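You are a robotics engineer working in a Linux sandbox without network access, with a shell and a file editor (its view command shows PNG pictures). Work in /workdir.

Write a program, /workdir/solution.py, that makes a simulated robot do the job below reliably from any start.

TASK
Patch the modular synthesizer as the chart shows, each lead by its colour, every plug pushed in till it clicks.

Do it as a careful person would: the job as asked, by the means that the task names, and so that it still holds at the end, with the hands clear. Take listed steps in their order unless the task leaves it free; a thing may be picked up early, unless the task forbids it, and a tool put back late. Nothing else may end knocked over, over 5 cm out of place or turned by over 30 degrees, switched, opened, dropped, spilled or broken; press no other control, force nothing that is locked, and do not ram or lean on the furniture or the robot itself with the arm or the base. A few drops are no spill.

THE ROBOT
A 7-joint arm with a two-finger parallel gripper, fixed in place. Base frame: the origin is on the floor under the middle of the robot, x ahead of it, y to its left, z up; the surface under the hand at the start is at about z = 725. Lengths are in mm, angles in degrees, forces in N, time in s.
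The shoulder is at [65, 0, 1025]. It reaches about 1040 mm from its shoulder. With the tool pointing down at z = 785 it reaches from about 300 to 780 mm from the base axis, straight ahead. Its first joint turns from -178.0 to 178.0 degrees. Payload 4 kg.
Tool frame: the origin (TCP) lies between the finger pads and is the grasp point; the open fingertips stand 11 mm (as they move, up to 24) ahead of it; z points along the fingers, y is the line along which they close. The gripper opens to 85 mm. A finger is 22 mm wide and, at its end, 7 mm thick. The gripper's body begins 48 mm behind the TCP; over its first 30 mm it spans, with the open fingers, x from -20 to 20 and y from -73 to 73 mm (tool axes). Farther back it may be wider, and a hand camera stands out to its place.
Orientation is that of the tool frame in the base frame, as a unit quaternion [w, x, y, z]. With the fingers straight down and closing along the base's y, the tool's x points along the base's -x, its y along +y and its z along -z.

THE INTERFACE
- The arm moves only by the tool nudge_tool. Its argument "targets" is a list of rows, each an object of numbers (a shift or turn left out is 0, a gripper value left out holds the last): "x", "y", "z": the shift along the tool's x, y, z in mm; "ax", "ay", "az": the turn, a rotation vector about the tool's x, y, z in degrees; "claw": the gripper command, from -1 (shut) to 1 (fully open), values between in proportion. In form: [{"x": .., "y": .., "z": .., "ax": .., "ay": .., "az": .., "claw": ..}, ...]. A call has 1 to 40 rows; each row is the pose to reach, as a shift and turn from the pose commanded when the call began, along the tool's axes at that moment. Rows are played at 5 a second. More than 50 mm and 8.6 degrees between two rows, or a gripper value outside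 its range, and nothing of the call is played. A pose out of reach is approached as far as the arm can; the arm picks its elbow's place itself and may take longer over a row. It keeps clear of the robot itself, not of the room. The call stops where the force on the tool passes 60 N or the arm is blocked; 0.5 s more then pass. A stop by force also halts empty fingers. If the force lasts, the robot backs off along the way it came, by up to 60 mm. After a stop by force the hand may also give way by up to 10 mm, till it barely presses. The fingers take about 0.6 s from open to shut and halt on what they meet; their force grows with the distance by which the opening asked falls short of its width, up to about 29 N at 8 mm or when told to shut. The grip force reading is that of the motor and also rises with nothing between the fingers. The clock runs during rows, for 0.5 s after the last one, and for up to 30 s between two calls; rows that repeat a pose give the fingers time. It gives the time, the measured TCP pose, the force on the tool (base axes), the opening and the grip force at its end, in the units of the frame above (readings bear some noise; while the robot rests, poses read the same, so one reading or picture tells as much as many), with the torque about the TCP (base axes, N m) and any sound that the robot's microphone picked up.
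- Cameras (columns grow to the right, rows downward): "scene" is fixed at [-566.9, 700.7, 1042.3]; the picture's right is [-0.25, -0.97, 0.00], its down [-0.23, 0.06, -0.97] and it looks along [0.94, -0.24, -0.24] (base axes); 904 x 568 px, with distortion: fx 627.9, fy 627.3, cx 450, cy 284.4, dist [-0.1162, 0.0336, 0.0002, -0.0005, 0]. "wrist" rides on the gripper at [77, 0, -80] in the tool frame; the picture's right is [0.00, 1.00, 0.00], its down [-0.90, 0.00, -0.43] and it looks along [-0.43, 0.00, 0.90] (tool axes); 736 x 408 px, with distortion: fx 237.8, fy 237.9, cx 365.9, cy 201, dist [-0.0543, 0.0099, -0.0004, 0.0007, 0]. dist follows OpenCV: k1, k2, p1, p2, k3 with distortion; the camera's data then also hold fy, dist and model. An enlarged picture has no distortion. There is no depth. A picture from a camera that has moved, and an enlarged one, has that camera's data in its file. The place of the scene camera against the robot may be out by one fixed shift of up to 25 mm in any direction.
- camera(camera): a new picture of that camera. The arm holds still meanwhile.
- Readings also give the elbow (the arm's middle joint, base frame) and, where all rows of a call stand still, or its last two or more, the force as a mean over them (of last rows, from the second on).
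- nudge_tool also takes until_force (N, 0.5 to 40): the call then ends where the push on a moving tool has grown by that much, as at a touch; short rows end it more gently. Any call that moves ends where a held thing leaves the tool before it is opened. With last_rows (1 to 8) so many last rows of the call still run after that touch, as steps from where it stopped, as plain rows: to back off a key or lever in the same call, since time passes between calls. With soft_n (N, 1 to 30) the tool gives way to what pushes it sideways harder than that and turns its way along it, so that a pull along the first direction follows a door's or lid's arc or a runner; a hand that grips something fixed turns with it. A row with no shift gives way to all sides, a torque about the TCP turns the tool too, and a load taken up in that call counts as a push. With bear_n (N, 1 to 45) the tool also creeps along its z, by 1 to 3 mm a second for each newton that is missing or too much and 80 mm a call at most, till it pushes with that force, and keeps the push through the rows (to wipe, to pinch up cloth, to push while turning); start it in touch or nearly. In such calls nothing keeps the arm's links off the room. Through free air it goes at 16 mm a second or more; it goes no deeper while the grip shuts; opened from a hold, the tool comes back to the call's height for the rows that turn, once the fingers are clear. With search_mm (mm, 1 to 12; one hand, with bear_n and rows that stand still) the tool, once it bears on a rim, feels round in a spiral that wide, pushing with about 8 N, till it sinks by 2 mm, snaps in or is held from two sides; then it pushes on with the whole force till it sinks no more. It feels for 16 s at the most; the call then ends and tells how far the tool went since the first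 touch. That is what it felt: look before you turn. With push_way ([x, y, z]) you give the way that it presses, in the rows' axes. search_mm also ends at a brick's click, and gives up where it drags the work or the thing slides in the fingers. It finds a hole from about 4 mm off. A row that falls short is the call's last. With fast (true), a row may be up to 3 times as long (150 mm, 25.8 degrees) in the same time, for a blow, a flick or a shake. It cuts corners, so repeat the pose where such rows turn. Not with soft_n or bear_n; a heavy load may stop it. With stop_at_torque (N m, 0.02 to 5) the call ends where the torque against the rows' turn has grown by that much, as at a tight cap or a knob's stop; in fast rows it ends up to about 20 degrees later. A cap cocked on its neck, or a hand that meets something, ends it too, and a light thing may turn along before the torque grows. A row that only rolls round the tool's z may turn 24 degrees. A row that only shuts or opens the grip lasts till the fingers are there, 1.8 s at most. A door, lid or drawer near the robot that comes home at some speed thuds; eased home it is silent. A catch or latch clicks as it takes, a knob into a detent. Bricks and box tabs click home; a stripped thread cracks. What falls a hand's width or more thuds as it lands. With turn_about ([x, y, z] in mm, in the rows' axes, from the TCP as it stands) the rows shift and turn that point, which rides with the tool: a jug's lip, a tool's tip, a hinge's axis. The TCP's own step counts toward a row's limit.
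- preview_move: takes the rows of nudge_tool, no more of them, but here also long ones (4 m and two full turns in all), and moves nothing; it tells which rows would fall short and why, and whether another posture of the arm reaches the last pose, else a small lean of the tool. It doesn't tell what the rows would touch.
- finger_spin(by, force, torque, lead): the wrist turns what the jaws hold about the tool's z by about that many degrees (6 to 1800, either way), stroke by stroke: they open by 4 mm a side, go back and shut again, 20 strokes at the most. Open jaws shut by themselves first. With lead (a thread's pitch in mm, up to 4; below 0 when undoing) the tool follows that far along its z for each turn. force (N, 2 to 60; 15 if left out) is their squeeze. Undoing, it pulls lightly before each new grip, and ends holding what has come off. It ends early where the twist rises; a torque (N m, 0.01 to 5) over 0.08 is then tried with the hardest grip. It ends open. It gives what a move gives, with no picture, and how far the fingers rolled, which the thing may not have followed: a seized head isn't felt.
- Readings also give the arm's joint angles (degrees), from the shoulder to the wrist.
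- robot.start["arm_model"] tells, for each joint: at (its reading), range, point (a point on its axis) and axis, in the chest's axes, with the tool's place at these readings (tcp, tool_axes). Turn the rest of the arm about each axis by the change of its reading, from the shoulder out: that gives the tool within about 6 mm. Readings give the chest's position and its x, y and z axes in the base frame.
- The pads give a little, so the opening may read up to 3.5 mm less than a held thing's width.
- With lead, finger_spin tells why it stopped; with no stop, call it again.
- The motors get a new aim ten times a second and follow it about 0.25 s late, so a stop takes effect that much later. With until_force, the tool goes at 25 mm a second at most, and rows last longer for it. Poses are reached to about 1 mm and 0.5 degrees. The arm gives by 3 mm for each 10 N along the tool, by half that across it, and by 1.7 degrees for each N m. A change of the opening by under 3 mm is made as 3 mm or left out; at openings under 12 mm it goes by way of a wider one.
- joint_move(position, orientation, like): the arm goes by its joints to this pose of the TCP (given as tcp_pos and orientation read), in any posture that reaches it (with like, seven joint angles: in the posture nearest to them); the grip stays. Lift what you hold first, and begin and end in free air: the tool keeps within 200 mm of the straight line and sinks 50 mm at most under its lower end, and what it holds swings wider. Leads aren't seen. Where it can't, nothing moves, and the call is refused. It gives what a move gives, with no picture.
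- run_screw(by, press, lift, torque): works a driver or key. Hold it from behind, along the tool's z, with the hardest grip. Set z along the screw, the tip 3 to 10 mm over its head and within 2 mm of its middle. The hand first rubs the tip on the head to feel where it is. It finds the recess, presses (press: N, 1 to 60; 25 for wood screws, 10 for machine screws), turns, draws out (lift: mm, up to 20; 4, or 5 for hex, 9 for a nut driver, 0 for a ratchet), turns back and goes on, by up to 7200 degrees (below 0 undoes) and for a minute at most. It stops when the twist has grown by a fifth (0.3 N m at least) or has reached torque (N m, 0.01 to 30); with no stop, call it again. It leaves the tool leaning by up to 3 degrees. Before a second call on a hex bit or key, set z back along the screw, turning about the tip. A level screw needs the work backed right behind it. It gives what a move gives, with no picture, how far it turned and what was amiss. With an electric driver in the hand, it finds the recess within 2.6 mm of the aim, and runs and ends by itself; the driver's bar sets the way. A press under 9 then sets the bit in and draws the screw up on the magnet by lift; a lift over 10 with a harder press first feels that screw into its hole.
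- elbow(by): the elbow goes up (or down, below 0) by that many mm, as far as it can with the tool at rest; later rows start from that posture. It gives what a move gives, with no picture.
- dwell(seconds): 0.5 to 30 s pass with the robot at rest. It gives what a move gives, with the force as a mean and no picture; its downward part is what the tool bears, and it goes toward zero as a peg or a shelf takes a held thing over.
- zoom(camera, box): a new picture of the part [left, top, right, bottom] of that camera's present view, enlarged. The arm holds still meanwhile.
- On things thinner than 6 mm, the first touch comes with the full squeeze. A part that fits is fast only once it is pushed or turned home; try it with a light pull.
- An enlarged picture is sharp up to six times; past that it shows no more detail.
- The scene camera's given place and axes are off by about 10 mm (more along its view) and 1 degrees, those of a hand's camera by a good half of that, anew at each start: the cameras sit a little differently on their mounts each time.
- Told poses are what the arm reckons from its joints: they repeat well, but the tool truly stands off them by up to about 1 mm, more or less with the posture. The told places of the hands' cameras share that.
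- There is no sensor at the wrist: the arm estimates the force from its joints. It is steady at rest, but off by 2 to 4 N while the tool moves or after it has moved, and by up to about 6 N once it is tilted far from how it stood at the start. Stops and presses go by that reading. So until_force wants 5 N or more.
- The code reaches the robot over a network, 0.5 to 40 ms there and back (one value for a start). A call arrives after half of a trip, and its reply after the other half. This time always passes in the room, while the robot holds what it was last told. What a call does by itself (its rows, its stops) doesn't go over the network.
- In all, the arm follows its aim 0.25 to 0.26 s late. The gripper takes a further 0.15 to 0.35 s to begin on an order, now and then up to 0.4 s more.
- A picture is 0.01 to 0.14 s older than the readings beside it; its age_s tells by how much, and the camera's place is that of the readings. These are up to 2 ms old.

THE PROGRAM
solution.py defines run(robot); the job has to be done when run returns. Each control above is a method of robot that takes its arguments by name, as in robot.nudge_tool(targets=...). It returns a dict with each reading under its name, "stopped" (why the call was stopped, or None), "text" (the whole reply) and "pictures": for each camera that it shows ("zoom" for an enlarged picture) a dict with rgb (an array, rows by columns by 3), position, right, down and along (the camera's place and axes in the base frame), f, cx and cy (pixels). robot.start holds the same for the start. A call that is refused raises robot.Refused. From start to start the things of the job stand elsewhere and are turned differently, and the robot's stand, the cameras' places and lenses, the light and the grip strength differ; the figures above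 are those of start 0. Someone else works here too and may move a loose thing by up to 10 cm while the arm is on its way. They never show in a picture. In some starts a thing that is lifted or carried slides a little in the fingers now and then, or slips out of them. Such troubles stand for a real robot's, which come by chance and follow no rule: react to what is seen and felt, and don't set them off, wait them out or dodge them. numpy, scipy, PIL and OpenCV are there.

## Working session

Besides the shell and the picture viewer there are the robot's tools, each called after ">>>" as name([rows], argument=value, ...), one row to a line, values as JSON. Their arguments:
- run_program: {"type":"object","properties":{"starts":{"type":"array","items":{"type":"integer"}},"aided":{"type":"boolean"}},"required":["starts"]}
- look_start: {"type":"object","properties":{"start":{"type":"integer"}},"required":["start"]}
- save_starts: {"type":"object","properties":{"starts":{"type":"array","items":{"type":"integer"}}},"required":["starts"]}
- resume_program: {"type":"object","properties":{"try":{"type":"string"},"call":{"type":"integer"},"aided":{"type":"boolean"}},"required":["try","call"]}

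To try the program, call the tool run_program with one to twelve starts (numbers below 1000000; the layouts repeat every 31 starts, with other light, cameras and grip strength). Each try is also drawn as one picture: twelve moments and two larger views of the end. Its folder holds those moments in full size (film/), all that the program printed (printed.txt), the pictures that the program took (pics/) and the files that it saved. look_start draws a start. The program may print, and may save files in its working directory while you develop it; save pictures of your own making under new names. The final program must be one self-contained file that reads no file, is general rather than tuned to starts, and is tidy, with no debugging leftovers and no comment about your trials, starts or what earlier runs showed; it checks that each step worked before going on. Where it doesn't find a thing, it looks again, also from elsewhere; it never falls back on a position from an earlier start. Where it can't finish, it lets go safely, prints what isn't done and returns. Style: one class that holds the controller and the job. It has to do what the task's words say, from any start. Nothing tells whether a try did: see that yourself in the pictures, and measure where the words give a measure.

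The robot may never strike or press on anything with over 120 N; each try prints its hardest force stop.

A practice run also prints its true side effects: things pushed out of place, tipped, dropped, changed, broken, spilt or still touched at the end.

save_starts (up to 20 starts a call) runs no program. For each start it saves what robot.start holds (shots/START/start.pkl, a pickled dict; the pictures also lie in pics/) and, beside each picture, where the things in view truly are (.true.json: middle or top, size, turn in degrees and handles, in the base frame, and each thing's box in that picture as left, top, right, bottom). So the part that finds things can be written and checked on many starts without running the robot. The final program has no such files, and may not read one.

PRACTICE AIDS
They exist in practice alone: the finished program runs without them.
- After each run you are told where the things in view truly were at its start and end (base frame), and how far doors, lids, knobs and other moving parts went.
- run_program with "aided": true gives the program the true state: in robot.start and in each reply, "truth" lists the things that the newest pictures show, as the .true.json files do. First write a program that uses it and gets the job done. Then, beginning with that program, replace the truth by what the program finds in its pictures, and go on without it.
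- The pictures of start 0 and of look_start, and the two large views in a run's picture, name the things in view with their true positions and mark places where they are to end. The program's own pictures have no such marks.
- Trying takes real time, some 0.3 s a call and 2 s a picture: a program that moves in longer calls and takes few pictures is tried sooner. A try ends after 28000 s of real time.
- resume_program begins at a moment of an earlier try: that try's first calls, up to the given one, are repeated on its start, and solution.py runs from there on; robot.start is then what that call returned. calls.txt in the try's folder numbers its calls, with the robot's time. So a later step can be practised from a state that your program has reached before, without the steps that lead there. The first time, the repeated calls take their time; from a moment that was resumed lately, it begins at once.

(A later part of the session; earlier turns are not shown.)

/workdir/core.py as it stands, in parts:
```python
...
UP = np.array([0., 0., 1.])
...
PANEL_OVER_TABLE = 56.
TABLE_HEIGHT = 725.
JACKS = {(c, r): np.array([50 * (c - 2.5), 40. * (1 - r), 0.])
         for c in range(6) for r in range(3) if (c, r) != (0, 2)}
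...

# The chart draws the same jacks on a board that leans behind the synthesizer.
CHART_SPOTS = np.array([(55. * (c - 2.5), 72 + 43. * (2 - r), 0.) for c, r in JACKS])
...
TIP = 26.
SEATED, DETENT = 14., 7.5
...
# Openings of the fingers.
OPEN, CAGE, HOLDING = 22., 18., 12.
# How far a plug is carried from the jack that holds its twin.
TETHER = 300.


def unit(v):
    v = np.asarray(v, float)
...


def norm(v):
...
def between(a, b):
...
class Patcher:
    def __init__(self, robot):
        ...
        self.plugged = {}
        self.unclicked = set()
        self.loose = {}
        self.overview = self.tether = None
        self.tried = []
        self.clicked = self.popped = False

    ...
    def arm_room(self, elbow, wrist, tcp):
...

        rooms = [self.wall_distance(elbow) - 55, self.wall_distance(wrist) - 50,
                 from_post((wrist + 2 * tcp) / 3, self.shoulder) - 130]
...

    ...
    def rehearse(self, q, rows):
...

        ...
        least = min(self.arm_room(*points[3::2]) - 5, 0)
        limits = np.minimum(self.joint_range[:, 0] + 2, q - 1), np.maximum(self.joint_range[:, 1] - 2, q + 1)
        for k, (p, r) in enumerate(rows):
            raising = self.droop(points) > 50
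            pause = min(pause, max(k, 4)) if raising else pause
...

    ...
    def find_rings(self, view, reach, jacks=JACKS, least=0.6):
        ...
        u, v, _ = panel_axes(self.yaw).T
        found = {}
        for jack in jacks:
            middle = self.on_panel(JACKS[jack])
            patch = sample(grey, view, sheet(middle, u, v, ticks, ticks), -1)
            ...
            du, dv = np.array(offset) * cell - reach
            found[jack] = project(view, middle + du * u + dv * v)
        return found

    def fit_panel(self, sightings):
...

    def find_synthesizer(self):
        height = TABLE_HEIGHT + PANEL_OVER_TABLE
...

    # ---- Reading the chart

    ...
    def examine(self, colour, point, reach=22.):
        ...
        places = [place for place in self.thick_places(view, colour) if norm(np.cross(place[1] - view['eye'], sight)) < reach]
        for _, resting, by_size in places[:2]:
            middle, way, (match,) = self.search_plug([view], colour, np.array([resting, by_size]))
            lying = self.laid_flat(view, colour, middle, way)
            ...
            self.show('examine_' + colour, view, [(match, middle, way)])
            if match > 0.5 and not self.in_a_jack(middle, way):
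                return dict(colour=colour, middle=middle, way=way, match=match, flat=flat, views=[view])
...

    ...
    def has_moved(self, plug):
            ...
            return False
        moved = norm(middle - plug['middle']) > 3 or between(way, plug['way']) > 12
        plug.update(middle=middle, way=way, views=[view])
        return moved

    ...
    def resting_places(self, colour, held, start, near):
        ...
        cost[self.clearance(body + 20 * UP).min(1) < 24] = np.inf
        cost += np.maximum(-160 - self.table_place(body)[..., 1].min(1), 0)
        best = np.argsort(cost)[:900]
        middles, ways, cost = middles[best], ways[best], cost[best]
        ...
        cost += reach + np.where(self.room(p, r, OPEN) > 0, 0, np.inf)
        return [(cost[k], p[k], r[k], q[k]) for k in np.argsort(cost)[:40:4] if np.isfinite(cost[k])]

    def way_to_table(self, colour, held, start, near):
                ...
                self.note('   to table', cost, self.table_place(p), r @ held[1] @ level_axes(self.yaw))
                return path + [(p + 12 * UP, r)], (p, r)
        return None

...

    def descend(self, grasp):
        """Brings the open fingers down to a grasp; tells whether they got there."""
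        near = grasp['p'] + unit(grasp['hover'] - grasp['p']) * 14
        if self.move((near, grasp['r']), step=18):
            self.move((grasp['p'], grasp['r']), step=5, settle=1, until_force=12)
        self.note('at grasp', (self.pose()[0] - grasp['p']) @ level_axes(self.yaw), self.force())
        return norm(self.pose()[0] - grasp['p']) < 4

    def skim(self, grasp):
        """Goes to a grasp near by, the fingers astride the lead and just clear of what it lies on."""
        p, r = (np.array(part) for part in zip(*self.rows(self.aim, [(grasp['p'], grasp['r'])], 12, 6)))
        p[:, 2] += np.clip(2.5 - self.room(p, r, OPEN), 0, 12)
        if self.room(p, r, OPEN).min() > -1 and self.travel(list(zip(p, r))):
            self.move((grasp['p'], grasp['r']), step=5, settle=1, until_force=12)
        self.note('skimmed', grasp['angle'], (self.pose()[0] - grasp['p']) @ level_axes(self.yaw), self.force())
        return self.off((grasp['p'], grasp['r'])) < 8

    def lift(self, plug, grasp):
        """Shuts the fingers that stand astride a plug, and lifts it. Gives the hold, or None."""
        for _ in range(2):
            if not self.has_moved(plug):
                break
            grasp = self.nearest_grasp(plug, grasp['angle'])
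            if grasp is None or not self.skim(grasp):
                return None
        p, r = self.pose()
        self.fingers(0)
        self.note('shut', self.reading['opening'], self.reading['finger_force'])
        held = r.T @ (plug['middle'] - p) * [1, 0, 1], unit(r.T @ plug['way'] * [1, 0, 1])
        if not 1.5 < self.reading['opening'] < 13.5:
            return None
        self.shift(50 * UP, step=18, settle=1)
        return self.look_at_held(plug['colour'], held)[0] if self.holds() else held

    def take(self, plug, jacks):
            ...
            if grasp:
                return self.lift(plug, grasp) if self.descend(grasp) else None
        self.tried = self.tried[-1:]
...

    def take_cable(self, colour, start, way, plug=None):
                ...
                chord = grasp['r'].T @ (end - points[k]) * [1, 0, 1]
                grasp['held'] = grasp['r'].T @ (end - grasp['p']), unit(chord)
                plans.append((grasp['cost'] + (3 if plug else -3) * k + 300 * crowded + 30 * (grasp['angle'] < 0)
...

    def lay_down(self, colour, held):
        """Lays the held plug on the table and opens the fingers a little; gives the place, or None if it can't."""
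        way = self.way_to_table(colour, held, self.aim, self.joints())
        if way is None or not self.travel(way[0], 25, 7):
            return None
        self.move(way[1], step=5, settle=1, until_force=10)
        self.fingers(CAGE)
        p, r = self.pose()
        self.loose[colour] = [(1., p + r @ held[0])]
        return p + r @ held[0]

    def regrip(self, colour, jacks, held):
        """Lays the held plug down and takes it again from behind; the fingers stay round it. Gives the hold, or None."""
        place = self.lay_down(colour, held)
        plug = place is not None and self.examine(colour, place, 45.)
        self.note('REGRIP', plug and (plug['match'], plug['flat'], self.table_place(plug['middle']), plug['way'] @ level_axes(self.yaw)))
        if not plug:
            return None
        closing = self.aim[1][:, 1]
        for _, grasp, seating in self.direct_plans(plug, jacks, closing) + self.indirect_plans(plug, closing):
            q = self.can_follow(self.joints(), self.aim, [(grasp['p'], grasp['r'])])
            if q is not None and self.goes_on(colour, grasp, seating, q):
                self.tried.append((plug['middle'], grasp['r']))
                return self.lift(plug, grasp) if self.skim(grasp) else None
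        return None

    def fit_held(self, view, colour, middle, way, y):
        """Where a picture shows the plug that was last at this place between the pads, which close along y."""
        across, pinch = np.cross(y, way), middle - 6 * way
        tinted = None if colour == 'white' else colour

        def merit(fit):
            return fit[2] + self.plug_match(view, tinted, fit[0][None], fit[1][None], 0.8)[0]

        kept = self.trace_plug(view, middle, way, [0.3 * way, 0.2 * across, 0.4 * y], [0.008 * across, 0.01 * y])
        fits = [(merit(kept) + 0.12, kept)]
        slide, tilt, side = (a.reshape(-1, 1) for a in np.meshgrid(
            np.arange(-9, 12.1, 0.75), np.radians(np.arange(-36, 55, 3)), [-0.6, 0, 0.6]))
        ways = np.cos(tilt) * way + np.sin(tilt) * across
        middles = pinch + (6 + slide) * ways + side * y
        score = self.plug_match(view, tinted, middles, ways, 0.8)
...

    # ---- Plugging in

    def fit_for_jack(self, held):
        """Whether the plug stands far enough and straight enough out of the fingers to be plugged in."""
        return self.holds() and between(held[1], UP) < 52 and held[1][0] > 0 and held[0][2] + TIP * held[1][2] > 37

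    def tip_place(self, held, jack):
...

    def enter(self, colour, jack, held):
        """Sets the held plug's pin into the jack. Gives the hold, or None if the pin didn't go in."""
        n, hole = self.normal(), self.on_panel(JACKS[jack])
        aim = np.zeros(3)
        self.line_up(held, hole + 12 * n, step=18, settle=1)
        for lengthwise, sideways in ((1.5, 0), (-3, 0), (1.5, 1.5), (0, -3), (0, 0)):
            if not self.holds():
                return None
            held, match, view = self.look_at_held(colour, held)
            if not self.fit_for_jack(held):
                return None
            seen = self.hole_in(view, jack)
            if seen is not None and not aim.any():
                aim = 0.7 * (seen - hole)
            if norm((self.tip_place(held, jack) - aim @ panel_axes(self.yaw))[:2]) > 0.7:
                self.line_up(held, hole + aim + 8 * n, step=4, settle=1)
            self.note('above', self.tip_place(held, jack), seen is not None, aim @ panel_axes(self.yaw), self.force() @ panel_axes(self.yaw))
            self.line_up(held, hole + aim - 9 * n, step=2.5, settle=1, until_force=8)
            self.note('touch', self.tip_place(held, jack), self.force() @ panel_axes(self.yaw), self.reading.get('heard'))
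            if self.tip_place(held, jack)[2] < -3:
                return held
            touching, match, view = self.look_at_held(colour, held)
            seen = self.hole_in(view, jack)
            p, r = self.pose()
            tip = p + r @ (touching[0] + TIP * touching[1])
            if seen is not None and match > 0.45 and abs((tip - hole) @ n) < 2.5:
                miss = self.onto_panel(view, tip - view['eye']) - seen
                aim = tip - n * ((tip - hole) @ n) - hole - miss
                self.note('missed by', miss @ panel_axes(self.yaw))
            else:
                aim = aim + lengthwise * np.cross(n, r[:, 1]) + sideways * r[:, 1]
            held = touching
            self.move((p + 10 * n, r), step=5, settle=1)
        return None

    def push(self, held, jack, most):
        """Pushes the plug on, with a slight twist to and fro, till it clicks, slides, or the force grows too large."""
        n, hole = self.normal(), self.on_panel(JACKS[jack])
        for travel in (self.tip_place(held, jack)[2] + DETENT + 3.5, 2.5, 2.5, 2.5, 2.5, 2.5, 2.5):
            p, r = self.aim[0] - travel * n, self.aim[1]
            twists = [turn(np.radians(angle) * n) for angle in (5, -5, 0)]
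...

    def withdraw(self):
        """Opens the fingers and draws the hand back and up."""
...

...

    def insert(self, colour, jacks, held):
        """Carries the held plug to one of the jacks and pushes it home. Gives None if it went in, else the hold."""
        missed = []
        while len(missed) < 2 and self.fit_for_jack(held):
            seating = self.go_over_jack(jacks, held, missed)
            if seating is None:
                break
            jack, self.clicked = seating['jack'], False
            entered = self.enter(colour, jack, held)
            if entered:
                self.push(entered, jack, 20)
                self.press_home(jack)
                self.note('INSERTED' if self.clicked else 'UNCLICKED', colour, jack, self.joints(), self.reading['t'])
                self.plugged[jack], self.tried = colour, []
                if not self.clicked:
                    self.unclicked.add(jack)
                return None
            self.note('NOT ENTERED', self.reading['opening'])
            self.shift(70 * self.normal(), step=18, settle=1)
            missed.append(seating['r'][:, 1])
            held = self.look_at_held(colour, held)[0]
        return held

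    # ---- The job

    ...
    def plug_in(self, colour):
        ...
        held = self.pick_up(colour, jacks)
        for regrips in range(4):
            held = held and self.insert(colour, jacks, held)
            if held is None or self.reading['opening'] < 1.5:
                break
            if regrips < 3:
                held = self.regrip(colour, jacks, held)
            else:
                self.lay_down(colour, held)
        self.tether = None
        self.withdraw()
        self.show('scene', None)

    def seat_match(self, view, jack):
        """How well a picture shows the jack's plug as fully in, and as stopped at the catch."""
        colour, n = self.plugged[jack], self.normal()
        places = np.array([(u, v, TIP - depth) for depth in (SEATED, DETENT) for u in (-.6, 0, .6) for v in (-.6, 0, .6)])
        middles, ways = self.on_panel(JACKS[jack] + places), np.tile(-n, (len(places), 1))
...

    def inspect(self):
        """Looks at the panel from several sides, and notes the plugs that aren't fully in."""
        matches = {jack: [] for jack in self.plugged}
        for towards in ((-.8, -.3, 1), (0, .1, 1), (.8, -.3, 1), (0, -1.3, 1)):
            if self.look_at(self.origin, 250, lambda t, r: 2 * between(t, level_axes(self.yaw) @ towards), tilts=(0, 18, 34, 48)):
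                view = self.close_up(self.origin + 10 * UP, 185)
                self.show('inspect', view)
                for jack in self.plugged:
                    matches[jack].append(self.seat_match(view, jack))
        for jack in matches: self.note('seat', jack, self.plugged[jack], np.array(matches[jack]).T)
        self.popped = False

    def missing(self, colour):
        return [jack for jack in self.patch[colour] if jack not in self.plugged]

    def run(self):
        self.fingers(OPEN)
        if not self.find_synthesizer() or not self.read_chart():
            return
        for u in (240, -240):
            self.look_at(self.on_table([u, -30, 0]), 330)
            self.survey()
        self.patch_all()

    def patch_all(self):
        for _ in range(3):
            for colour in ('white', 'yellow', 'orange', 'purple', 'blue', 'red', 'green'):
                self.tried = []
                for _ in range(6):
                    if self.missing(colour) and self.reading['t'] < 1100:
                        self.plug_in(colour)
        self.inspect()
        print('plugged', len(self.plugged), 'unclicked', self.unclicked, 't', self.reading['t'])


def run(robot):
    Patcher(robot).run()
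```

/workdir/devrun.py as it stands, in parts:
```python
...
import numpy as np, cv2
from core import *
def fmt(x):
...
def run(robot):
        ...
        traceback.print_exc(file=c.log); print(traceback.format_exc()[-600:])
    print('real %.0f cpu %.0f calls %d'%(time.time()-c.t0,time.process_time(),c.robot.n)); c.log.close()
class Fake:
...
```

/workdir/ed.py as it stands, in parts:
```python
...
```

View /workdir/m.jpg

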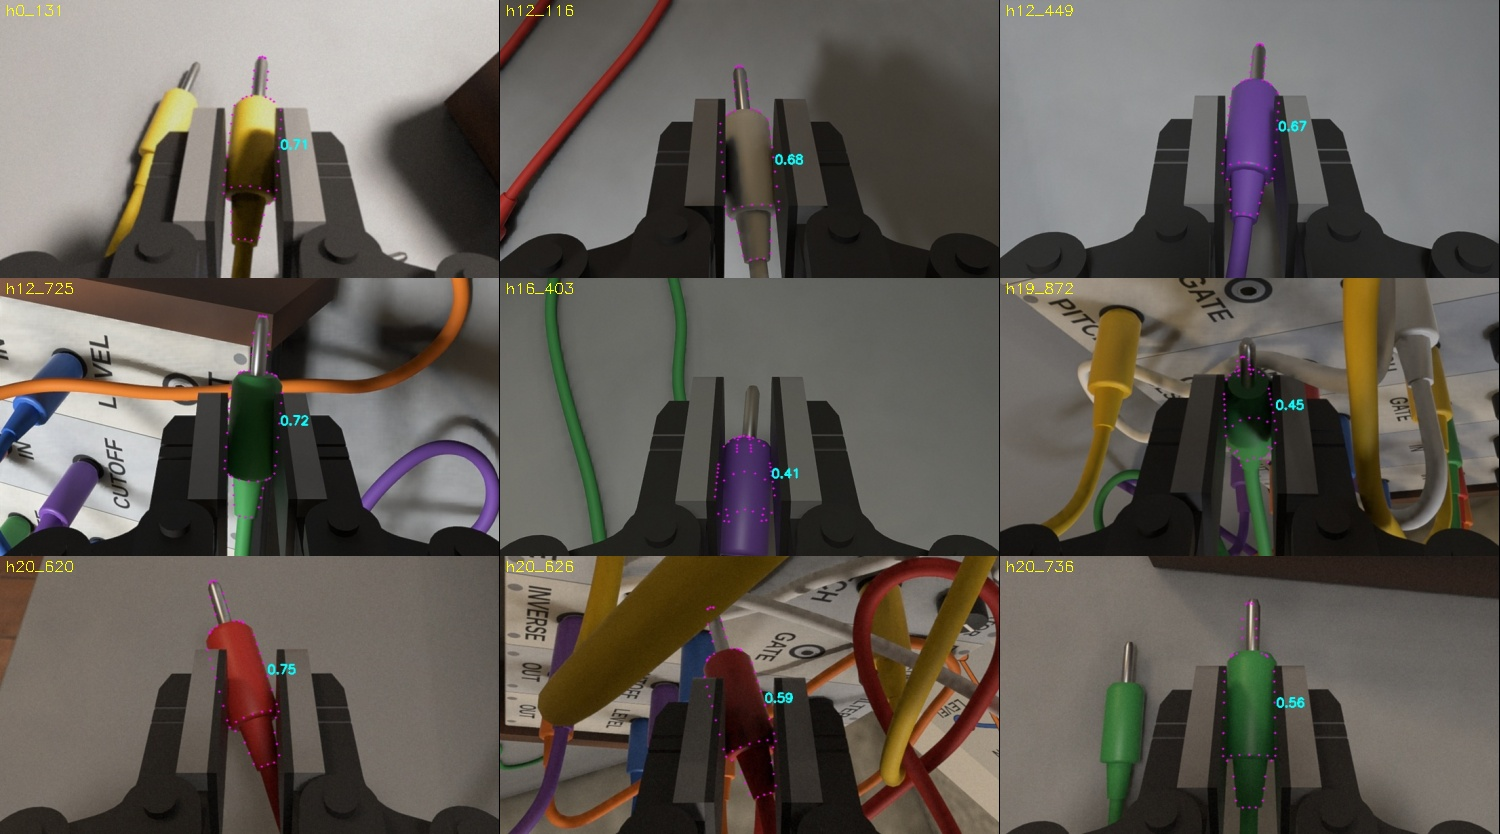

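```bash
cd /workdir; cp core.py core_v2.py; cat > e5.py <<'P'
exec(open('/workdir/ed.py').read())
rep("OPEN, CAGE, HOLDING = 22., 18., 12.","OPEN, CAGE, HOLDING = 22., 15.5, 12.")
rep("TETHER = 300.\n","TETHER = 300.\n# The robot's time after which no new attempt is begun.\nTIME_LIMIT = 4500.\n")
rep("self.wall_distance(elbow) - 55, self.wall_distance(wrist) - 50","self.wall_distance(elbow) - 80, self.wall_distance(wrist) - 57")
rep("""q - 1), np.maximum(self.joint_range[:, 1] - 2, q + 1)
""","""q - 1), np.maximum(self.joint_range[:, 1] - 2, q + 1)
        limits[0][1] = min(-25, q[1] - 1)
""")
# calibration
rep("""        found = {}
        for jack in jacks:
            middle = self.on_panel(JACKS[jack])""","""        found = {}
        for jack in jacks:
            middle = self.on_panel(JACKS[jack])""")
rep("""            found[jack] = project(view, middle + du * u + dv * v)
        return found
""","""            found[jack] = du * u + dv * v
        typical = np.median(list(found.values()), 0) if found else 0
        return {jack: project(view, self.on_panel(JACKS[jack]) + offset)
                for jack, offset in found.items() if norm(offset - typical) < 9}
""")
between("    def find_synthesizer(self):","    # ---- Reading the chart",'''    def calibrate(self):
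        """Measures the panel's place and the hand camera's mount: from several sides, with the hand turned both ways."""
        sightings, hands, error = [], [], np.inf
        axes = level_axes(self.yaw)
        first = np.sign(self.aim[1][:, 0] @ axes[:, 0])
        for count, (u, v, side, distance) in enumerate(SIGHTINGS, 1):
            self.look_at(self.origin, distance, lambda t, r: between(t, axes @ [u * first, v, 1])
                         + 0.7 * between(r[..., 0], axes @ [side * first, 0.1, 0]))
            view = self.close_up(self.origin, 170)
            rings = self.find_rings(view, 19)
            if len(rings) >= 5:
                sightings.append((view, rings))
                hands.append(self.aim[1][:, 0])
                error = self.fit_panel(sightings)
            if count >= 5 and len(sightings) >= 4 and between(hands[0], hands).max() > 100 and error < 1:
                return True
            if count >= 3 and not sightings:
                break
        return len(sightings) >= 4 and error < 1

    def find_synthesizer(self):
        """Seeks the panel in the scene camera's picture or, failing that, from high above; then measures it."""
        height = TABLE_HEIGHT + PANEL_OVER_TABLE
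        view = self.make_view(self.robot.start['pictures']['scene'], False)
        for distance in (300, 420, 360):
            _, self.origin, self.yaw = self.search_panel(view, height + np.arange(-30, 31, 10.))
            self.origin[2], self.mount_error = height, np.zeros(6)
            self.look_at(self.origin, distance)
            _, self.origin, self.yaw = self.search_panel(self.picture(), height + np.arange(-10, 21, 10.))
            if self.calibrate():
                return True
            self.unwind()
            view = self.picture()
        return False

''')
rep("# The chart draws the same","""# Where the panel is measured from: toward u and v for each unit up, the hand's side, and the distance.
SIGHTINGS = ((0, -.3, 1, 260), (.6, -.2, 1, 220), (0, -.7, 1, 220), (0, -.3, -1, 260), (-.6, -.2, -1, 220),
             (0, 0, -1, 300), (.3, -.6, -1, 240), (-.3, -.5, 1, 280))

# The chart draws the same""")
# examine fallback
rep("        for _, resting, by_size in places[:2]:\n","        for _, resting, by_size in places[:2] or [(0, point, point - 12 * sight)]:\n")
rep("            if match > 0.5 and not self.in_a_jack(middle, way):","            if match > (0.5 if places else 0.58) and not self.in_a_jack(middle, way):")
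rep("""        moved = norm(middle - plug['middle']) > 3 or between(way, plug['way']) > 12
""","""        shift, swing = (middle - plug['middle']) @ self.aim[1], (way - plug['way']) @ self.aim[1]
        moved = norm(shift * [1, 0.6, 1]) > 3 or norm(swing * [1, 0.6, 1]) > 0.21
""")
# resting places
rep("""        cost += np.maximum(-160 - self.table_place(body)[..., 1].min(1), 0)
""","""        cost += np.maximum(-160 - self.table_place(body)[..., 1].min(1), 0) + 2.5 * len(self.plugged) * (np.abs(u) < 190)
        if self.tether is None:
            cost += 0.6 * np.maximum(-190 - self.table_place(middles - 140 * ways)[:, 1], 0)
""")
rep("for k in np.argsort(cost)[:40:4] if np.isfinite(cost[k])]","for k in np.argsort(cost)[np.r_[:32:4, 32:300:30]] if np.isfinite(cost[k])]")
rep("return path + [(p + 12 * UP, r)], (p, r)","return path, (p, r)")
between("    def descend(self, grasp):","    def lift(self, plug, grasp):",'''    def descend(self, grasp):
        """Brings the open fingers down to a grasp, feeling for what is in the way; tells whether they got there."""
        back = unit(grasp['hover'] - grasp['p'])
        near = grasp['p'] + back * np.clip((self.aim[0] - grasp['p']) @ back, 20, 38)
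        arrived = self.move((near, grasp['r']), step=18) and self.move((grasp['p'], grasp['r']), step=5, settle=1, until_force=12)
        self.note('at grasp', (self.pose()[0] - grasp['p']) @ level_axes(self.yaw), self.force())
        return arrived or norm(self.pose()[0] - grasp['p']) < 3.5

    def skim(self, grasp):
        """Goes to a grasp near by, the fingers astride the lead and just clear of what it lies on."""
        p, r = (np.array(part) for part in zip(*self.rows(self.aim, [(grasp['p'], grasp['r'])], 12, 6)))
        p[:, 2] += np.clip(2 - self.room(p, r, OPEN), 0, 12)
        path = list(zip(p, r)) + [(grasp['p'], grasp['r'])]
        if self.room(p, r, OPEN).min() > -1 and self.can_follow(self.joints(), self.aim, path) is not None and self.in_reach(path):
            self.move(*path, settle=1, until_force=16)
        self.note('skimmed', grasp['angle'], (self.pose()[0] - grasp['p']) @ level_axes(self.yaw), self.force())
        return self.off((grasp['p'], grasp['r'])) < 9

    def straddle(self, plug, grasp):
        """Brings the open fingers astride a plug: straight down or, if something lies beside it, along its lead."""
        for along in (0, -30, 30):
            offset = along * unit(plug['way'] * [1, 1, 0])
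            aside = dict(grasp, p=grasp['p'] + offset, hover=grasp['hover'] + offset)
            if along and (self.room(aside['p'][None], grasp['r'][None], OPEN)[0] < -1.2
                          or not self.in_reach([(aside['p'], grasp['r'])])):
                continue
            if self.descend(aside):
                return not along or self.skim(grasp)
            self.shift(22 * unit(grasp['hover'] - grasp['p']), step=12)
        return False

''')
rep("""        held = r.T @ (plug['middle'] - p) * [1, 0, 1], unit(r.T @ plug['way'] * [1, 0, 1])
""","""        held = r.T @ (plug['middle'] - p) * [1, 0, 1], unit(r.T @ plug['way'] * [1, 0, 1]), 0.
""")
rep("return self.lift(plug, grasp) if self.descend(grasp) else None","return self.lift(plug, grasp) if self.straddle(plug, grasp) else None")
rep("grasp['held'] = grasp['r'].T @ (end - grasp['p']), unit(chord)","grasp['held'] = grasp['r'].T @ (end - grasp['p']), unit(chord), 0.")
between("    def lay_down(self, colour, held):","    # ---- Plugging in",'''    def lay_down(self, colour, held):
        """Lays the held plug on the table or, if there is no way to, on what is below; tells whether it is on the table."""
        self.raise_elbow()
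        way = self.way_to_table(colour, held, self.aim, self.joints())
        there = way is not None and self.travel(way[0], 25, 7)
        if there:
            self.raise_elbow()
            self.move((way[1][0] + 12 * UP, way[1][1]), way[1], step=5, settle=1, until_force=11)
            there = self.off(way[1]) < 12
        else:
            p, r = self.aim[0] - np.arange(0, 300, 4.)[:, None] * UP, self.aim[1]
            free = np.cumprod(self.room(p, np.tile(r, (len(p), 1, 1)), OPEN) > 2).sum()
            self.move((p[max(free - 1, 0)], r), step=5, until_force=11)
        self.note('laid', there, self.table_place(self.pose()[0] + self.pose()[1] @ held[0]), self.force())
        self.loose[colour] = [(1., self.pose()[0] + self.pose()[1] @ held[0])]
        return there

    def regrip(self, colour, jacks, held):
        """Lays the held plug down and takes it again from behind; the fingers stay round it. Gives the hold, or None."""
        by_barrel = self.holds()
        if not self.lay_down(colour, held):
            return None
        self.fingers(CAGE if by_barrel else OPEN)
        p, r = self.pose()
        middle = p + r @ held[0]
        if by_barrel:
            plug = dict(colour=colour, middle=middle + UP * (6 - self.table_place(middle)[2]),
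                        way=unit(np.cross(r[:, 1], UP)) * np.sign(np.cross(r[:, 1], UP) @ r @ held[1]))
        else:
            plug = self.examine(colour, middle, 45.)
        self.note('REGRIP', plug and (plug.get('match'), self.table_place(plug['middle']), plug['way'] @ level_axes(self.yaw)))
        if not plug:
            return None
        for _, grasp, seating in self.direct_plans(plug, jacks, r[:, 1]) + self.indirect_plans(plug, r[:, 1]):
            q = self.can_follow(self.joints(), self.aim, [(grasp['p'], grasp['r'])])
            if q is not None and self.goes_on(colour, grasp, seating, q) and self.in_reach([(grasp['p'], grasp['r'])]):
                self.tried.append((plug['middle'], grasp['r']))
                return self.lift(plug, grasp) if self.skim(grasp) else None
        return None

    def fit_held(self, view, colour, middle, way, y):
        """Where a picture shows the plug that was last at this place between the pads, which close along y.

        Gives its middle, its way, and how well it shows. If it shows well nowhere, it is left where it was.
        """
        across = unit(np.cross(y, way))
        tinted = None if colour == 'white' else colour

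        def merit(fit):
            return fit[2] + self.plug_match(view, tinted, fit[0][None], fit[1][None], 0.8)[0]

        best = kept = self.trace_plug(view, middle, way, [0.3 * way, 0.2 * across, 0.4 * y], [0.008 * across, 0.01 * y])
        highest = merit(kept) + 0.12
        near = np.arange(-9, 12.1, 0.75), np.arange(-36, 55, 3), [0], [-0.6, 0, 0.6]
        wide = np.arange(-20, 12.1, 1.), np.arange(-40, 81, 4), np.array([-18, -13, -8, -4, 0, 4, 8, 13, 18]), [0]
        for ranges, gap, skewing in ((near, 0.8, 0.02), (wide, 1., 0.05)):
            slide, tilt, skew, side = (a.reshape(-1, 1) for a in np.meshgrid(*ranges))
            ways = unit(np.cos(np.radians(tilt)) * way + np.sin(np.radians(tilt)) * across + np.radians(skew) * y)
            middles = middle - 6 * way + (6 + slide) * ways + side * y
            score = self.plug_match(view, tinted, middles, ways, gap)
            score -= 0.04 * np.sqrt(np.abs(slide) / 3 + np.abs(tilt) / 8.6)[:, 0]
            for _ in range(3):
                k = score.argmax()
                aside = unit(np.cross(y, ways[k]))
                fit = self.trace_plug(view, middles[k], ways[k], [2 * ways[k], 1.2 * aside, 0.6 * y], [0.08 * aside, skewing * y])
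                if merit(fit) - 0.002 * between(fit[1], way) > highest:
                    best, highest = fit, merit(fit) - 0.002 * between(fit[1], way)
                score[norm(middles + TIP * ways - middles[k] - TIP * ways[k]) < 3] = -np.inf
            if best[2] > 0.6:
                break
        return best if best[2] > 0.5 else kept

    def look_at_held(self, colour, held):
        """The hold as a picture shows it (the plug's middle and way, and how well it shows), and the picture."""
        p, r = self.pose()
        view = self.close_up(p + r @ (held[0] + 3 * held[1]), 58)
        middle, way, match = self.fit_held(view, colour, p + r @ held[0], r @ held[1], r[:, 1])
        now = r.T @ (middle - p), r.T @ way, match
        self.note('held', match, 'tip', now[0] + TIP * now[1], 'angle', np.degrees(np.arctan2(now[1][0], now[1][2])), np.degrees(now[1][1]), 'was', held[0] + TIP * held[1], np.degrees(np.arctan2(held[1][0], held[1][2])))
        self.show('held_' + colour, view, [(match, middle, way)])
        return now, view

''')
rep("""        return self.holds() and between(held[1], UP) < 52 and held[1][0] > 0 and held[0][2] + TIP * held[1][2] > 37
""","""        middle, way = held[:2]
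        return self.holds() and between(way, UP) < 52 and way[0] > 0 and abs(way[1]) < 0.17 and middle[2] + TIP * way[2] > 37
""")
between("    def enter(self, colour, jack, held):","    def withdraw(self):",'''    def enter(self, colour, jack, held):
        """Sets the held plug's pin into the jack. Tells whether it went in, and gives the hold."""
        n, hole = self.normal(), self.on_panel(JACKS[jack])
        aim = np.zeros(3)
        self.line_up(held, hole + 50 * n, step=18)
        self.line_up(held, hole + 12 * n, step=5, settle=1, until_force=12)
        for lengthwise, sideways in ((1.5, 0), (-3, 0), (1.5, 1.5), (0, -3), (0, 0)):
            if not self.holds():
                break
            held, view = self.look_at_held(colour, held)
            if not self.fit_for_jack(held) or (held[2] < 0.45 and aim.any() and lengthwise != 1.5):
                break
            seen = self.hole_in(view, jack)
            if seen is not None and not aim.any():
                aim = 0.7 * (seen - hole)
            if norm((self.tip_place(held, jack) - aim @ panel_axes(self.yaw))[:2]) > 0.7:
                self.line_up(held, hole + aim + 8 * n, step=4, settle=1)
            self.note('above', self.tip_place(held, jack), seen is not None, aim @ panel_axes(self.yaw), self.force() @ panel_axes(self.yaw))
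            self.line_up(held, hole + aim - 9 * n, step=2.5, settle=1, until_force=8)
            self.note('touch', self.tip_place(held, jack), self.force() @ panel_axes(self.yaw), self.reading.get('heard'))
            if self.tip_place(held, jack)[2] < -3:
                return True, held
            held, view = self.look_at_held(colour, held)
            seen = self.hole_in(view, jack)
            p, r = self.pose()
            tip = p + r @ (held[0] + TIP * held[1])
            if seen is not None and held[2] > 0.45 and abs((tip - hole) @ n) < 2.5:
                miss = self.onto_panel(view, tip - view['eye']) - seen
                aim = tip - n * ((tip - hole) @ n) - hole - miss
                self.note('missed by', miss @ panel_axes(self.yaw))
            else:
                aim = aim + lengthwise * np.cross(n, r[:, 1]) + sideways * r[:, 1]
            self.move((p + 10 * n, r), step=5, settle=1)
        return False, held

    def push(self, held, jack, most):
        """Pushes the plug on, with a slight twist to and fro, till it clicks, slides, or the force grows too large.

        Tells whether it clicked or stood firm against the push.
        """
        n, hole, hardest = self.normal(), self.on_panel(JACKS[jack]), 0
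        along = self.aim[1][:, 2]
        onward = -n + 0.4 * (along - n * (along @ n))
        for shift in [-n * (self.tip_place(held, jack)[2] + DETENT) + 3.5 * onward] + [2.5 * onward] * 6:
            p, r = self.aim[0] + shift, self.aim[1]
            twists = [turn(np.radians(angle) * n) for angle in (5, -5, 0)]
            self.move(*[(hole + twist @ (p - hole), twist @ r) for twist in twists], step=3, swing=5, settle=1)
            self.note('push', self.tip_place(held, jack), self.force() @ panel_axes(self.yaw), self.reading.get('heard'))
            hardest = max(hardest, self.force() @ n)
            if self.clicked or hardest > most or self.tip_place(held, jack)[2] < -SEATED - 1:
                break
        self.move(self.pose(), step=3)
        return self.clicked or hardest > 12

    def press_home(self, jack):
        """Grips a plug that stands in its jack afresh, by its barrel or behind that, and pushes till it clicks.

        Tells whether a plug does stand there.
        """
        for angle, behind, most in ((20, 0, 24), (8, 11, 32), (25, -2, 26), (8, 13, 38)):
            if self.clicked:
                break
            self.fingers(OPEN)
            middle, way = self.in_hand(30)
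            swing = turn([0, np.radians(angle - 30), 0])
            held = [0, 0, 20] + swing @ (middle + behind * way - [0, 0, 20]), swing @ way
            if self.line_up(held, self.on_panel(JACKS[jack]) - DETENT * self.normal(), step=5, settle=1, until_force=16):
                opening = self.fingers(0)
                self.note('regripped in jack', angle, behind, opening)
                if behind == 0 and not self.holds():
                    return False
                if 3.5 < opening < 13.5:
                    self.push(held, jack, most)
        return True

''')
between("    def insert(self, colour, jacks, held):","    # ---- The job",'''    def insert(self, colour, jacks, held):
        """Carries the held plug to one of the jacks and pushes it home. Gives the hold if it still has it, or None."""
        missed = []
        while len(missed) < 2 and self.fit_for_jack(held) and held[2] > 0.42:
            seating = self.go_over_jack(jacks, held, missed)
            if seating is None:
                break
            jack, self.clicked = seating['jack'], False
            entered, held = self.enter(colour, jack, held)
            if entered and self.push(held, jack, 20):
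                if self.press_home(jack):
                    self.plugged[jack], self.tried, self.misses = colour, [], 0
                    self.unclicked |= set() if self.clicked else {jack}
                self.note('INSERTED' if self.clicked else 'UNCLICKED', colour, jack, jack in self.plugged, self.joints(), self.reading['t'])
                return None
            self.note('NOT ENTERED', self.reading['opening'])
            self.misses += 1
            self.shift(70 * self.normal(), step=18, settle=1)
            missed.append(seating['r'][:, 1])
            held = self.look_at_held(colour, held)[0]
        return held

''')
rep("        self.tried = []\n        self.clicked","        self.tried, self.misses = [], 0\n        self.clicked")
between("        for regrips in range(4):","    def seat_match",'''        for regrips in range(4):
            held = held and self.insert(colour, jacks, held)
            if held is None or self.reading['opening'] < 1.5:
                break
            if regrips == 3 or self.misses >= 4:
                self.lay_down(colour, held)
                break
            held = self.regrip(colour, jacks, held)
        self.tether = None
        self.withdraw()
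        self.show('scene', None)
        if self.misses >= 4:
            self.misses = 0
            self.calibrate()

''')
between("    def inspect(self):","def run(robot)",'''    def inspect(self):
        """Looks at the panel from several sides; notes the plugs that have come out and those that aren't fully in."""
        matches, empty = {jack: [] for jack in self.plugged}, set()
        for towards in ((-.8, -.3, 1), (0, .1, 1), (.8, -.3, 1), (0, -1.3, 1)):
            self.look_at(self.origin, 270, lambda t, r: 2 * between(t, level_axes(self.yaw) @ towards), tilts=(0, 18, 34, 48))
            view = self.close_up(self.origin + 10 * UP, 185)
            self.show('inspect', view)
            empty |= set(self.find_rings(view, 3.5, self.plugged, 0.6))
            for jack in self.plugged:
                matches[jack].append(self.seat_match(view, jack))
        for jack in matches: self.note('seat', jack, self.plugged[jack], np.array(matches[jack]).T, jack in empty)
        for jack, match in matches.items():
            seated, caught = np.sort(match, 0)[-2:].mean(0)
            if max(seated, caught) < 0.17 and jack in empty:
                del self.plugged[jack]
                self.unclicked.discard(jack)
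            elif caught > max(seated, 0.17):
                self.unclicked.add(jack)
            elif seated > caught + 0.08:
                self.unclicked.discard(jack)

    def push_again(self, jack):
        """Goes back to a plug that stands in its jack short of the click, and presses it home."""
        colour, held, self.clicked = self.plugged.pop(jack), self.in_hand(25), False
        self.note('REPAIR', colour, jack)
        if self.go_over_jack([jack], held):
            self.line_up(held, self.on_panel(JACKS[jack] + 50 * UP), step=18)
            self.press_home(jack)
            self.withdraw()
        self.plugged[jack] = colour
        if self.clicked:
            self.unclicked.discard(jack)

    def missing(self, colour):
        return [jack for jack in self.patch[colour] if jack not in self.plugged]

    def in_time(self):
        return self.reading['t'] < TIME_LIMIT

    def turn_of(self, colour):
        """Leads that lie in front of the panel go first, before other leads hang over them."""
        places = [self.table_place(place) for _, place in self.loose.get(colour, [])[:2]]
        return min((abs(u) + 0.5 * v for u, v, _ in places), default=np.inf)

    def patch_all(self):
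        """Plugs in what is missing and checks the panel, round after round, till a check finds nothing amiss."""
        for _ in range(8):
            for colour in sorted(self.patch, key=self.turn_of):
                self.tried = []
                for _ in range(7):
                    if self.missing(colour) and self.in_time():
                        self.plug_in(colour)
            self.popped = False
            self.inspect()
            doubtful = sorted(self.unclicked) if self.in_time() else []
            for jack in doubtful:
                self.push_again(jack)
            self.look_at(self.origin, 430, tilts=(0, 18))
            if not (self.in_time() and (doubtful or self.popped or any(map(self.missing, self.patch)))):
                break

    def run(self):
        self.fingers(OPEN)
        if not self.find_synthesizer():
            print('Nothing is patched: the synthesizer was not found.')
        elif not self.read_chart():
            print('Nothing is patched: the chart could not be read.')
        else:
            for u in (240, -240):
                self.look_at(self.on_table([u, -30, 0]), 330)
                self.survey()
            self.patch_all()
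            self.report()

    def report(self):
        faults = [f'the {colour} lead is not in the jack at column {jack[0] + 1}, row {jack[1] + 1}'
                  for colour in self.patch for jack in self.missing(colour)]
        faults += [f'the plug at column {column + 1}, row {row + 1} has not clicked' for column, row in self.unclicked]
        print('Not done: ' + '; '.join(faults) + '.' if faults else f'All {len(self.plugged)} plugs are in.')


''')
save()
P
python e5.py && python - <<'P'
exec(open('/workdir/ed.py').read())
s=open('/workdir/devrun.py').read()
s=s.replace("from core import *","import core\nfrom core import *\ncore.TIME_LIMIT=1500.")
s=s.replace("print('real %.0f cpu %.0f calls %d'%(time.time()-c.t0,","print('t %.0f real %.0f cpu %.0f calls %d'%(c.reading['t'],time.time()-c.t0,")
open('/workdir/devrun.py','w').write(s)
P
grep -n "look_at_held\|near is None" core.py; cat > th3.py <<'P'
import pickle,glob,sys,time
from devrun import *
for a in sys.argv[1:]:
    s,n=a.split(':'); f=glob.glob(f'runs/015_start{s}/d/%04d_held*.pkl'%int(n))[0]
    c,d=offline(f); view=d['view']; col=f.split('_')[-1][:-4]; m,middle,way=d['plugs'][0]; p,r=d['pose']; y=r[:,1]
    h=c.in_hand(30) if int(n) not in(725,) else c.in_hand(60)
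    t=time.time(); fit=c.fit_held(view,col,p+r@h[0],r@h[1],y)
    w=r.T@fit[1]; print(a,'%.2f -> %.2f'%(m,fit[2]),fmt(r.T@(fit[0]-p)+TIP*w),fmt(np.degrees([np.arctan2(w[0],w[2]),w[1]])),'%.1fs'%(time.time()-t))
P
python th3.py 0:131 12:116 12:449 12:725 16:403 19:872 20:620 20:626 20:736 12:296 12:301 12:289
```

```text
1269:                  if near is None or between(g['r'][:, 1], near) < 35]
1281:                 for g in self.grasps(plug, FROM_ABOVE) if near is None or between(g['r'][:, 1], near) < 35]
1411:        return self.look_at_held(plug['colour'], held)[0] if self.holds() else held
1547:    def look_at_held(self, colour, held):
1592:            held, view = self.look_at_held(colour, held)
1605:            held, view = self.look_at_held(colour, held)
1704:            held = self.look_at_held(colour, held)[0]
0:131 0.35 -> 0.71 [7.2 3.3 50.4] [29.0 5.0] 0.4s
12:116 0.45 -> 0.67 [5.4 -2.1 43.5] [30.9 -4.3] 0.2s
12:449 0.35 -> 0.66 [7.0 3.4 52.2] [24.5 5.3] 0.3s
12:725 0.33 -> 0.71 [25.1 2.5 29.7] [77.2 4.2] 0.3s
16:403 0.43 -> 0.61 [-0.4 1.8 32.6] [30.3 5.2] 0.3s
19:872 0.45 -> 0.55 [2.0 -1.1 51.9] [16.2 -2.0] 0.3s
20:620 0.34 -> 0.22 [7.8 0.0 46.5] [30.0 0.4] 0.3s
20:626 0.41 -> 0.60 [4.5 -9.7 56.6] [16.7 -14.5] 0.4s
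20:736 0.45 -> 0.56 [13.2 -0.0 45.4] [39.0 -0.0] 0.3s
12:296 0.47 -> 0.41 [8.2 0.4 46.8] [30.1 -0.1] 0.3s
12:301 0.50 -> 0.47 [8.1 0.5 46.8] [30.1 0.1] 0.3s
12:289 0.54 -> 0.60 [21.9 -0.0 26.8] [77.5 -0.4] 0.3s
```

```bash
cd /workdir; cat > e6.py <<'P'
exec(open('/workdir/ed.py').read())
rep("""        for lengthwise, sideways in ((1.5, 0), (-3, 0), (1.5, 1.5), (0, -3), (0, 0)):
""","""        for count, (lengthwise, sideways) in enumerate(((1.5, 0), (-3, 0), (1.5, 1.5), (0, -3), (0, 0))):
""")
rep("(held[2] < 0.45 and aim.any() and lengthwise != 1.5)","(held[2] < 0.45 and count >= 2)")
rep("if behind == 0 and not self.holds():","if behind == 0 and opening < 9:")
rep("""            elif seated > caught + 0.08:
""","""            elif jack in self.pushed_again:
""")
rep("""        self.plugged[jack] = colour
        if self.clicked:
""","""            self.pushed_again.add(jack)
        self.plugged[jack] = colour
        if self.clicked:
""")
rep("        self.unclicked = set()\n","        self.unclicked, self.pushed_again = set(), set()\n")
rep("""            self.misses = 0
            self.calibrate()
""","""            self.misses, known = 0, (self.origin, self.yaw, self.mount_error)
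            if len(self.plugged) <= 2 and not self.find_synthesizer():
                self.origin, self.yaw, self.mount_error = known
""")
rep("view = self.make_view(self.robot.start['pictures']['scene'], False)\n        for distance","view = self.make_view(self.robot.camera(camera='scene')['pictures']['scene'], False)\n        for distance")
save()
P
python e6.py; python -c "import core" ; python -m pyflakes core.py 2>/dev/null | head
```

```text
(no output)
```

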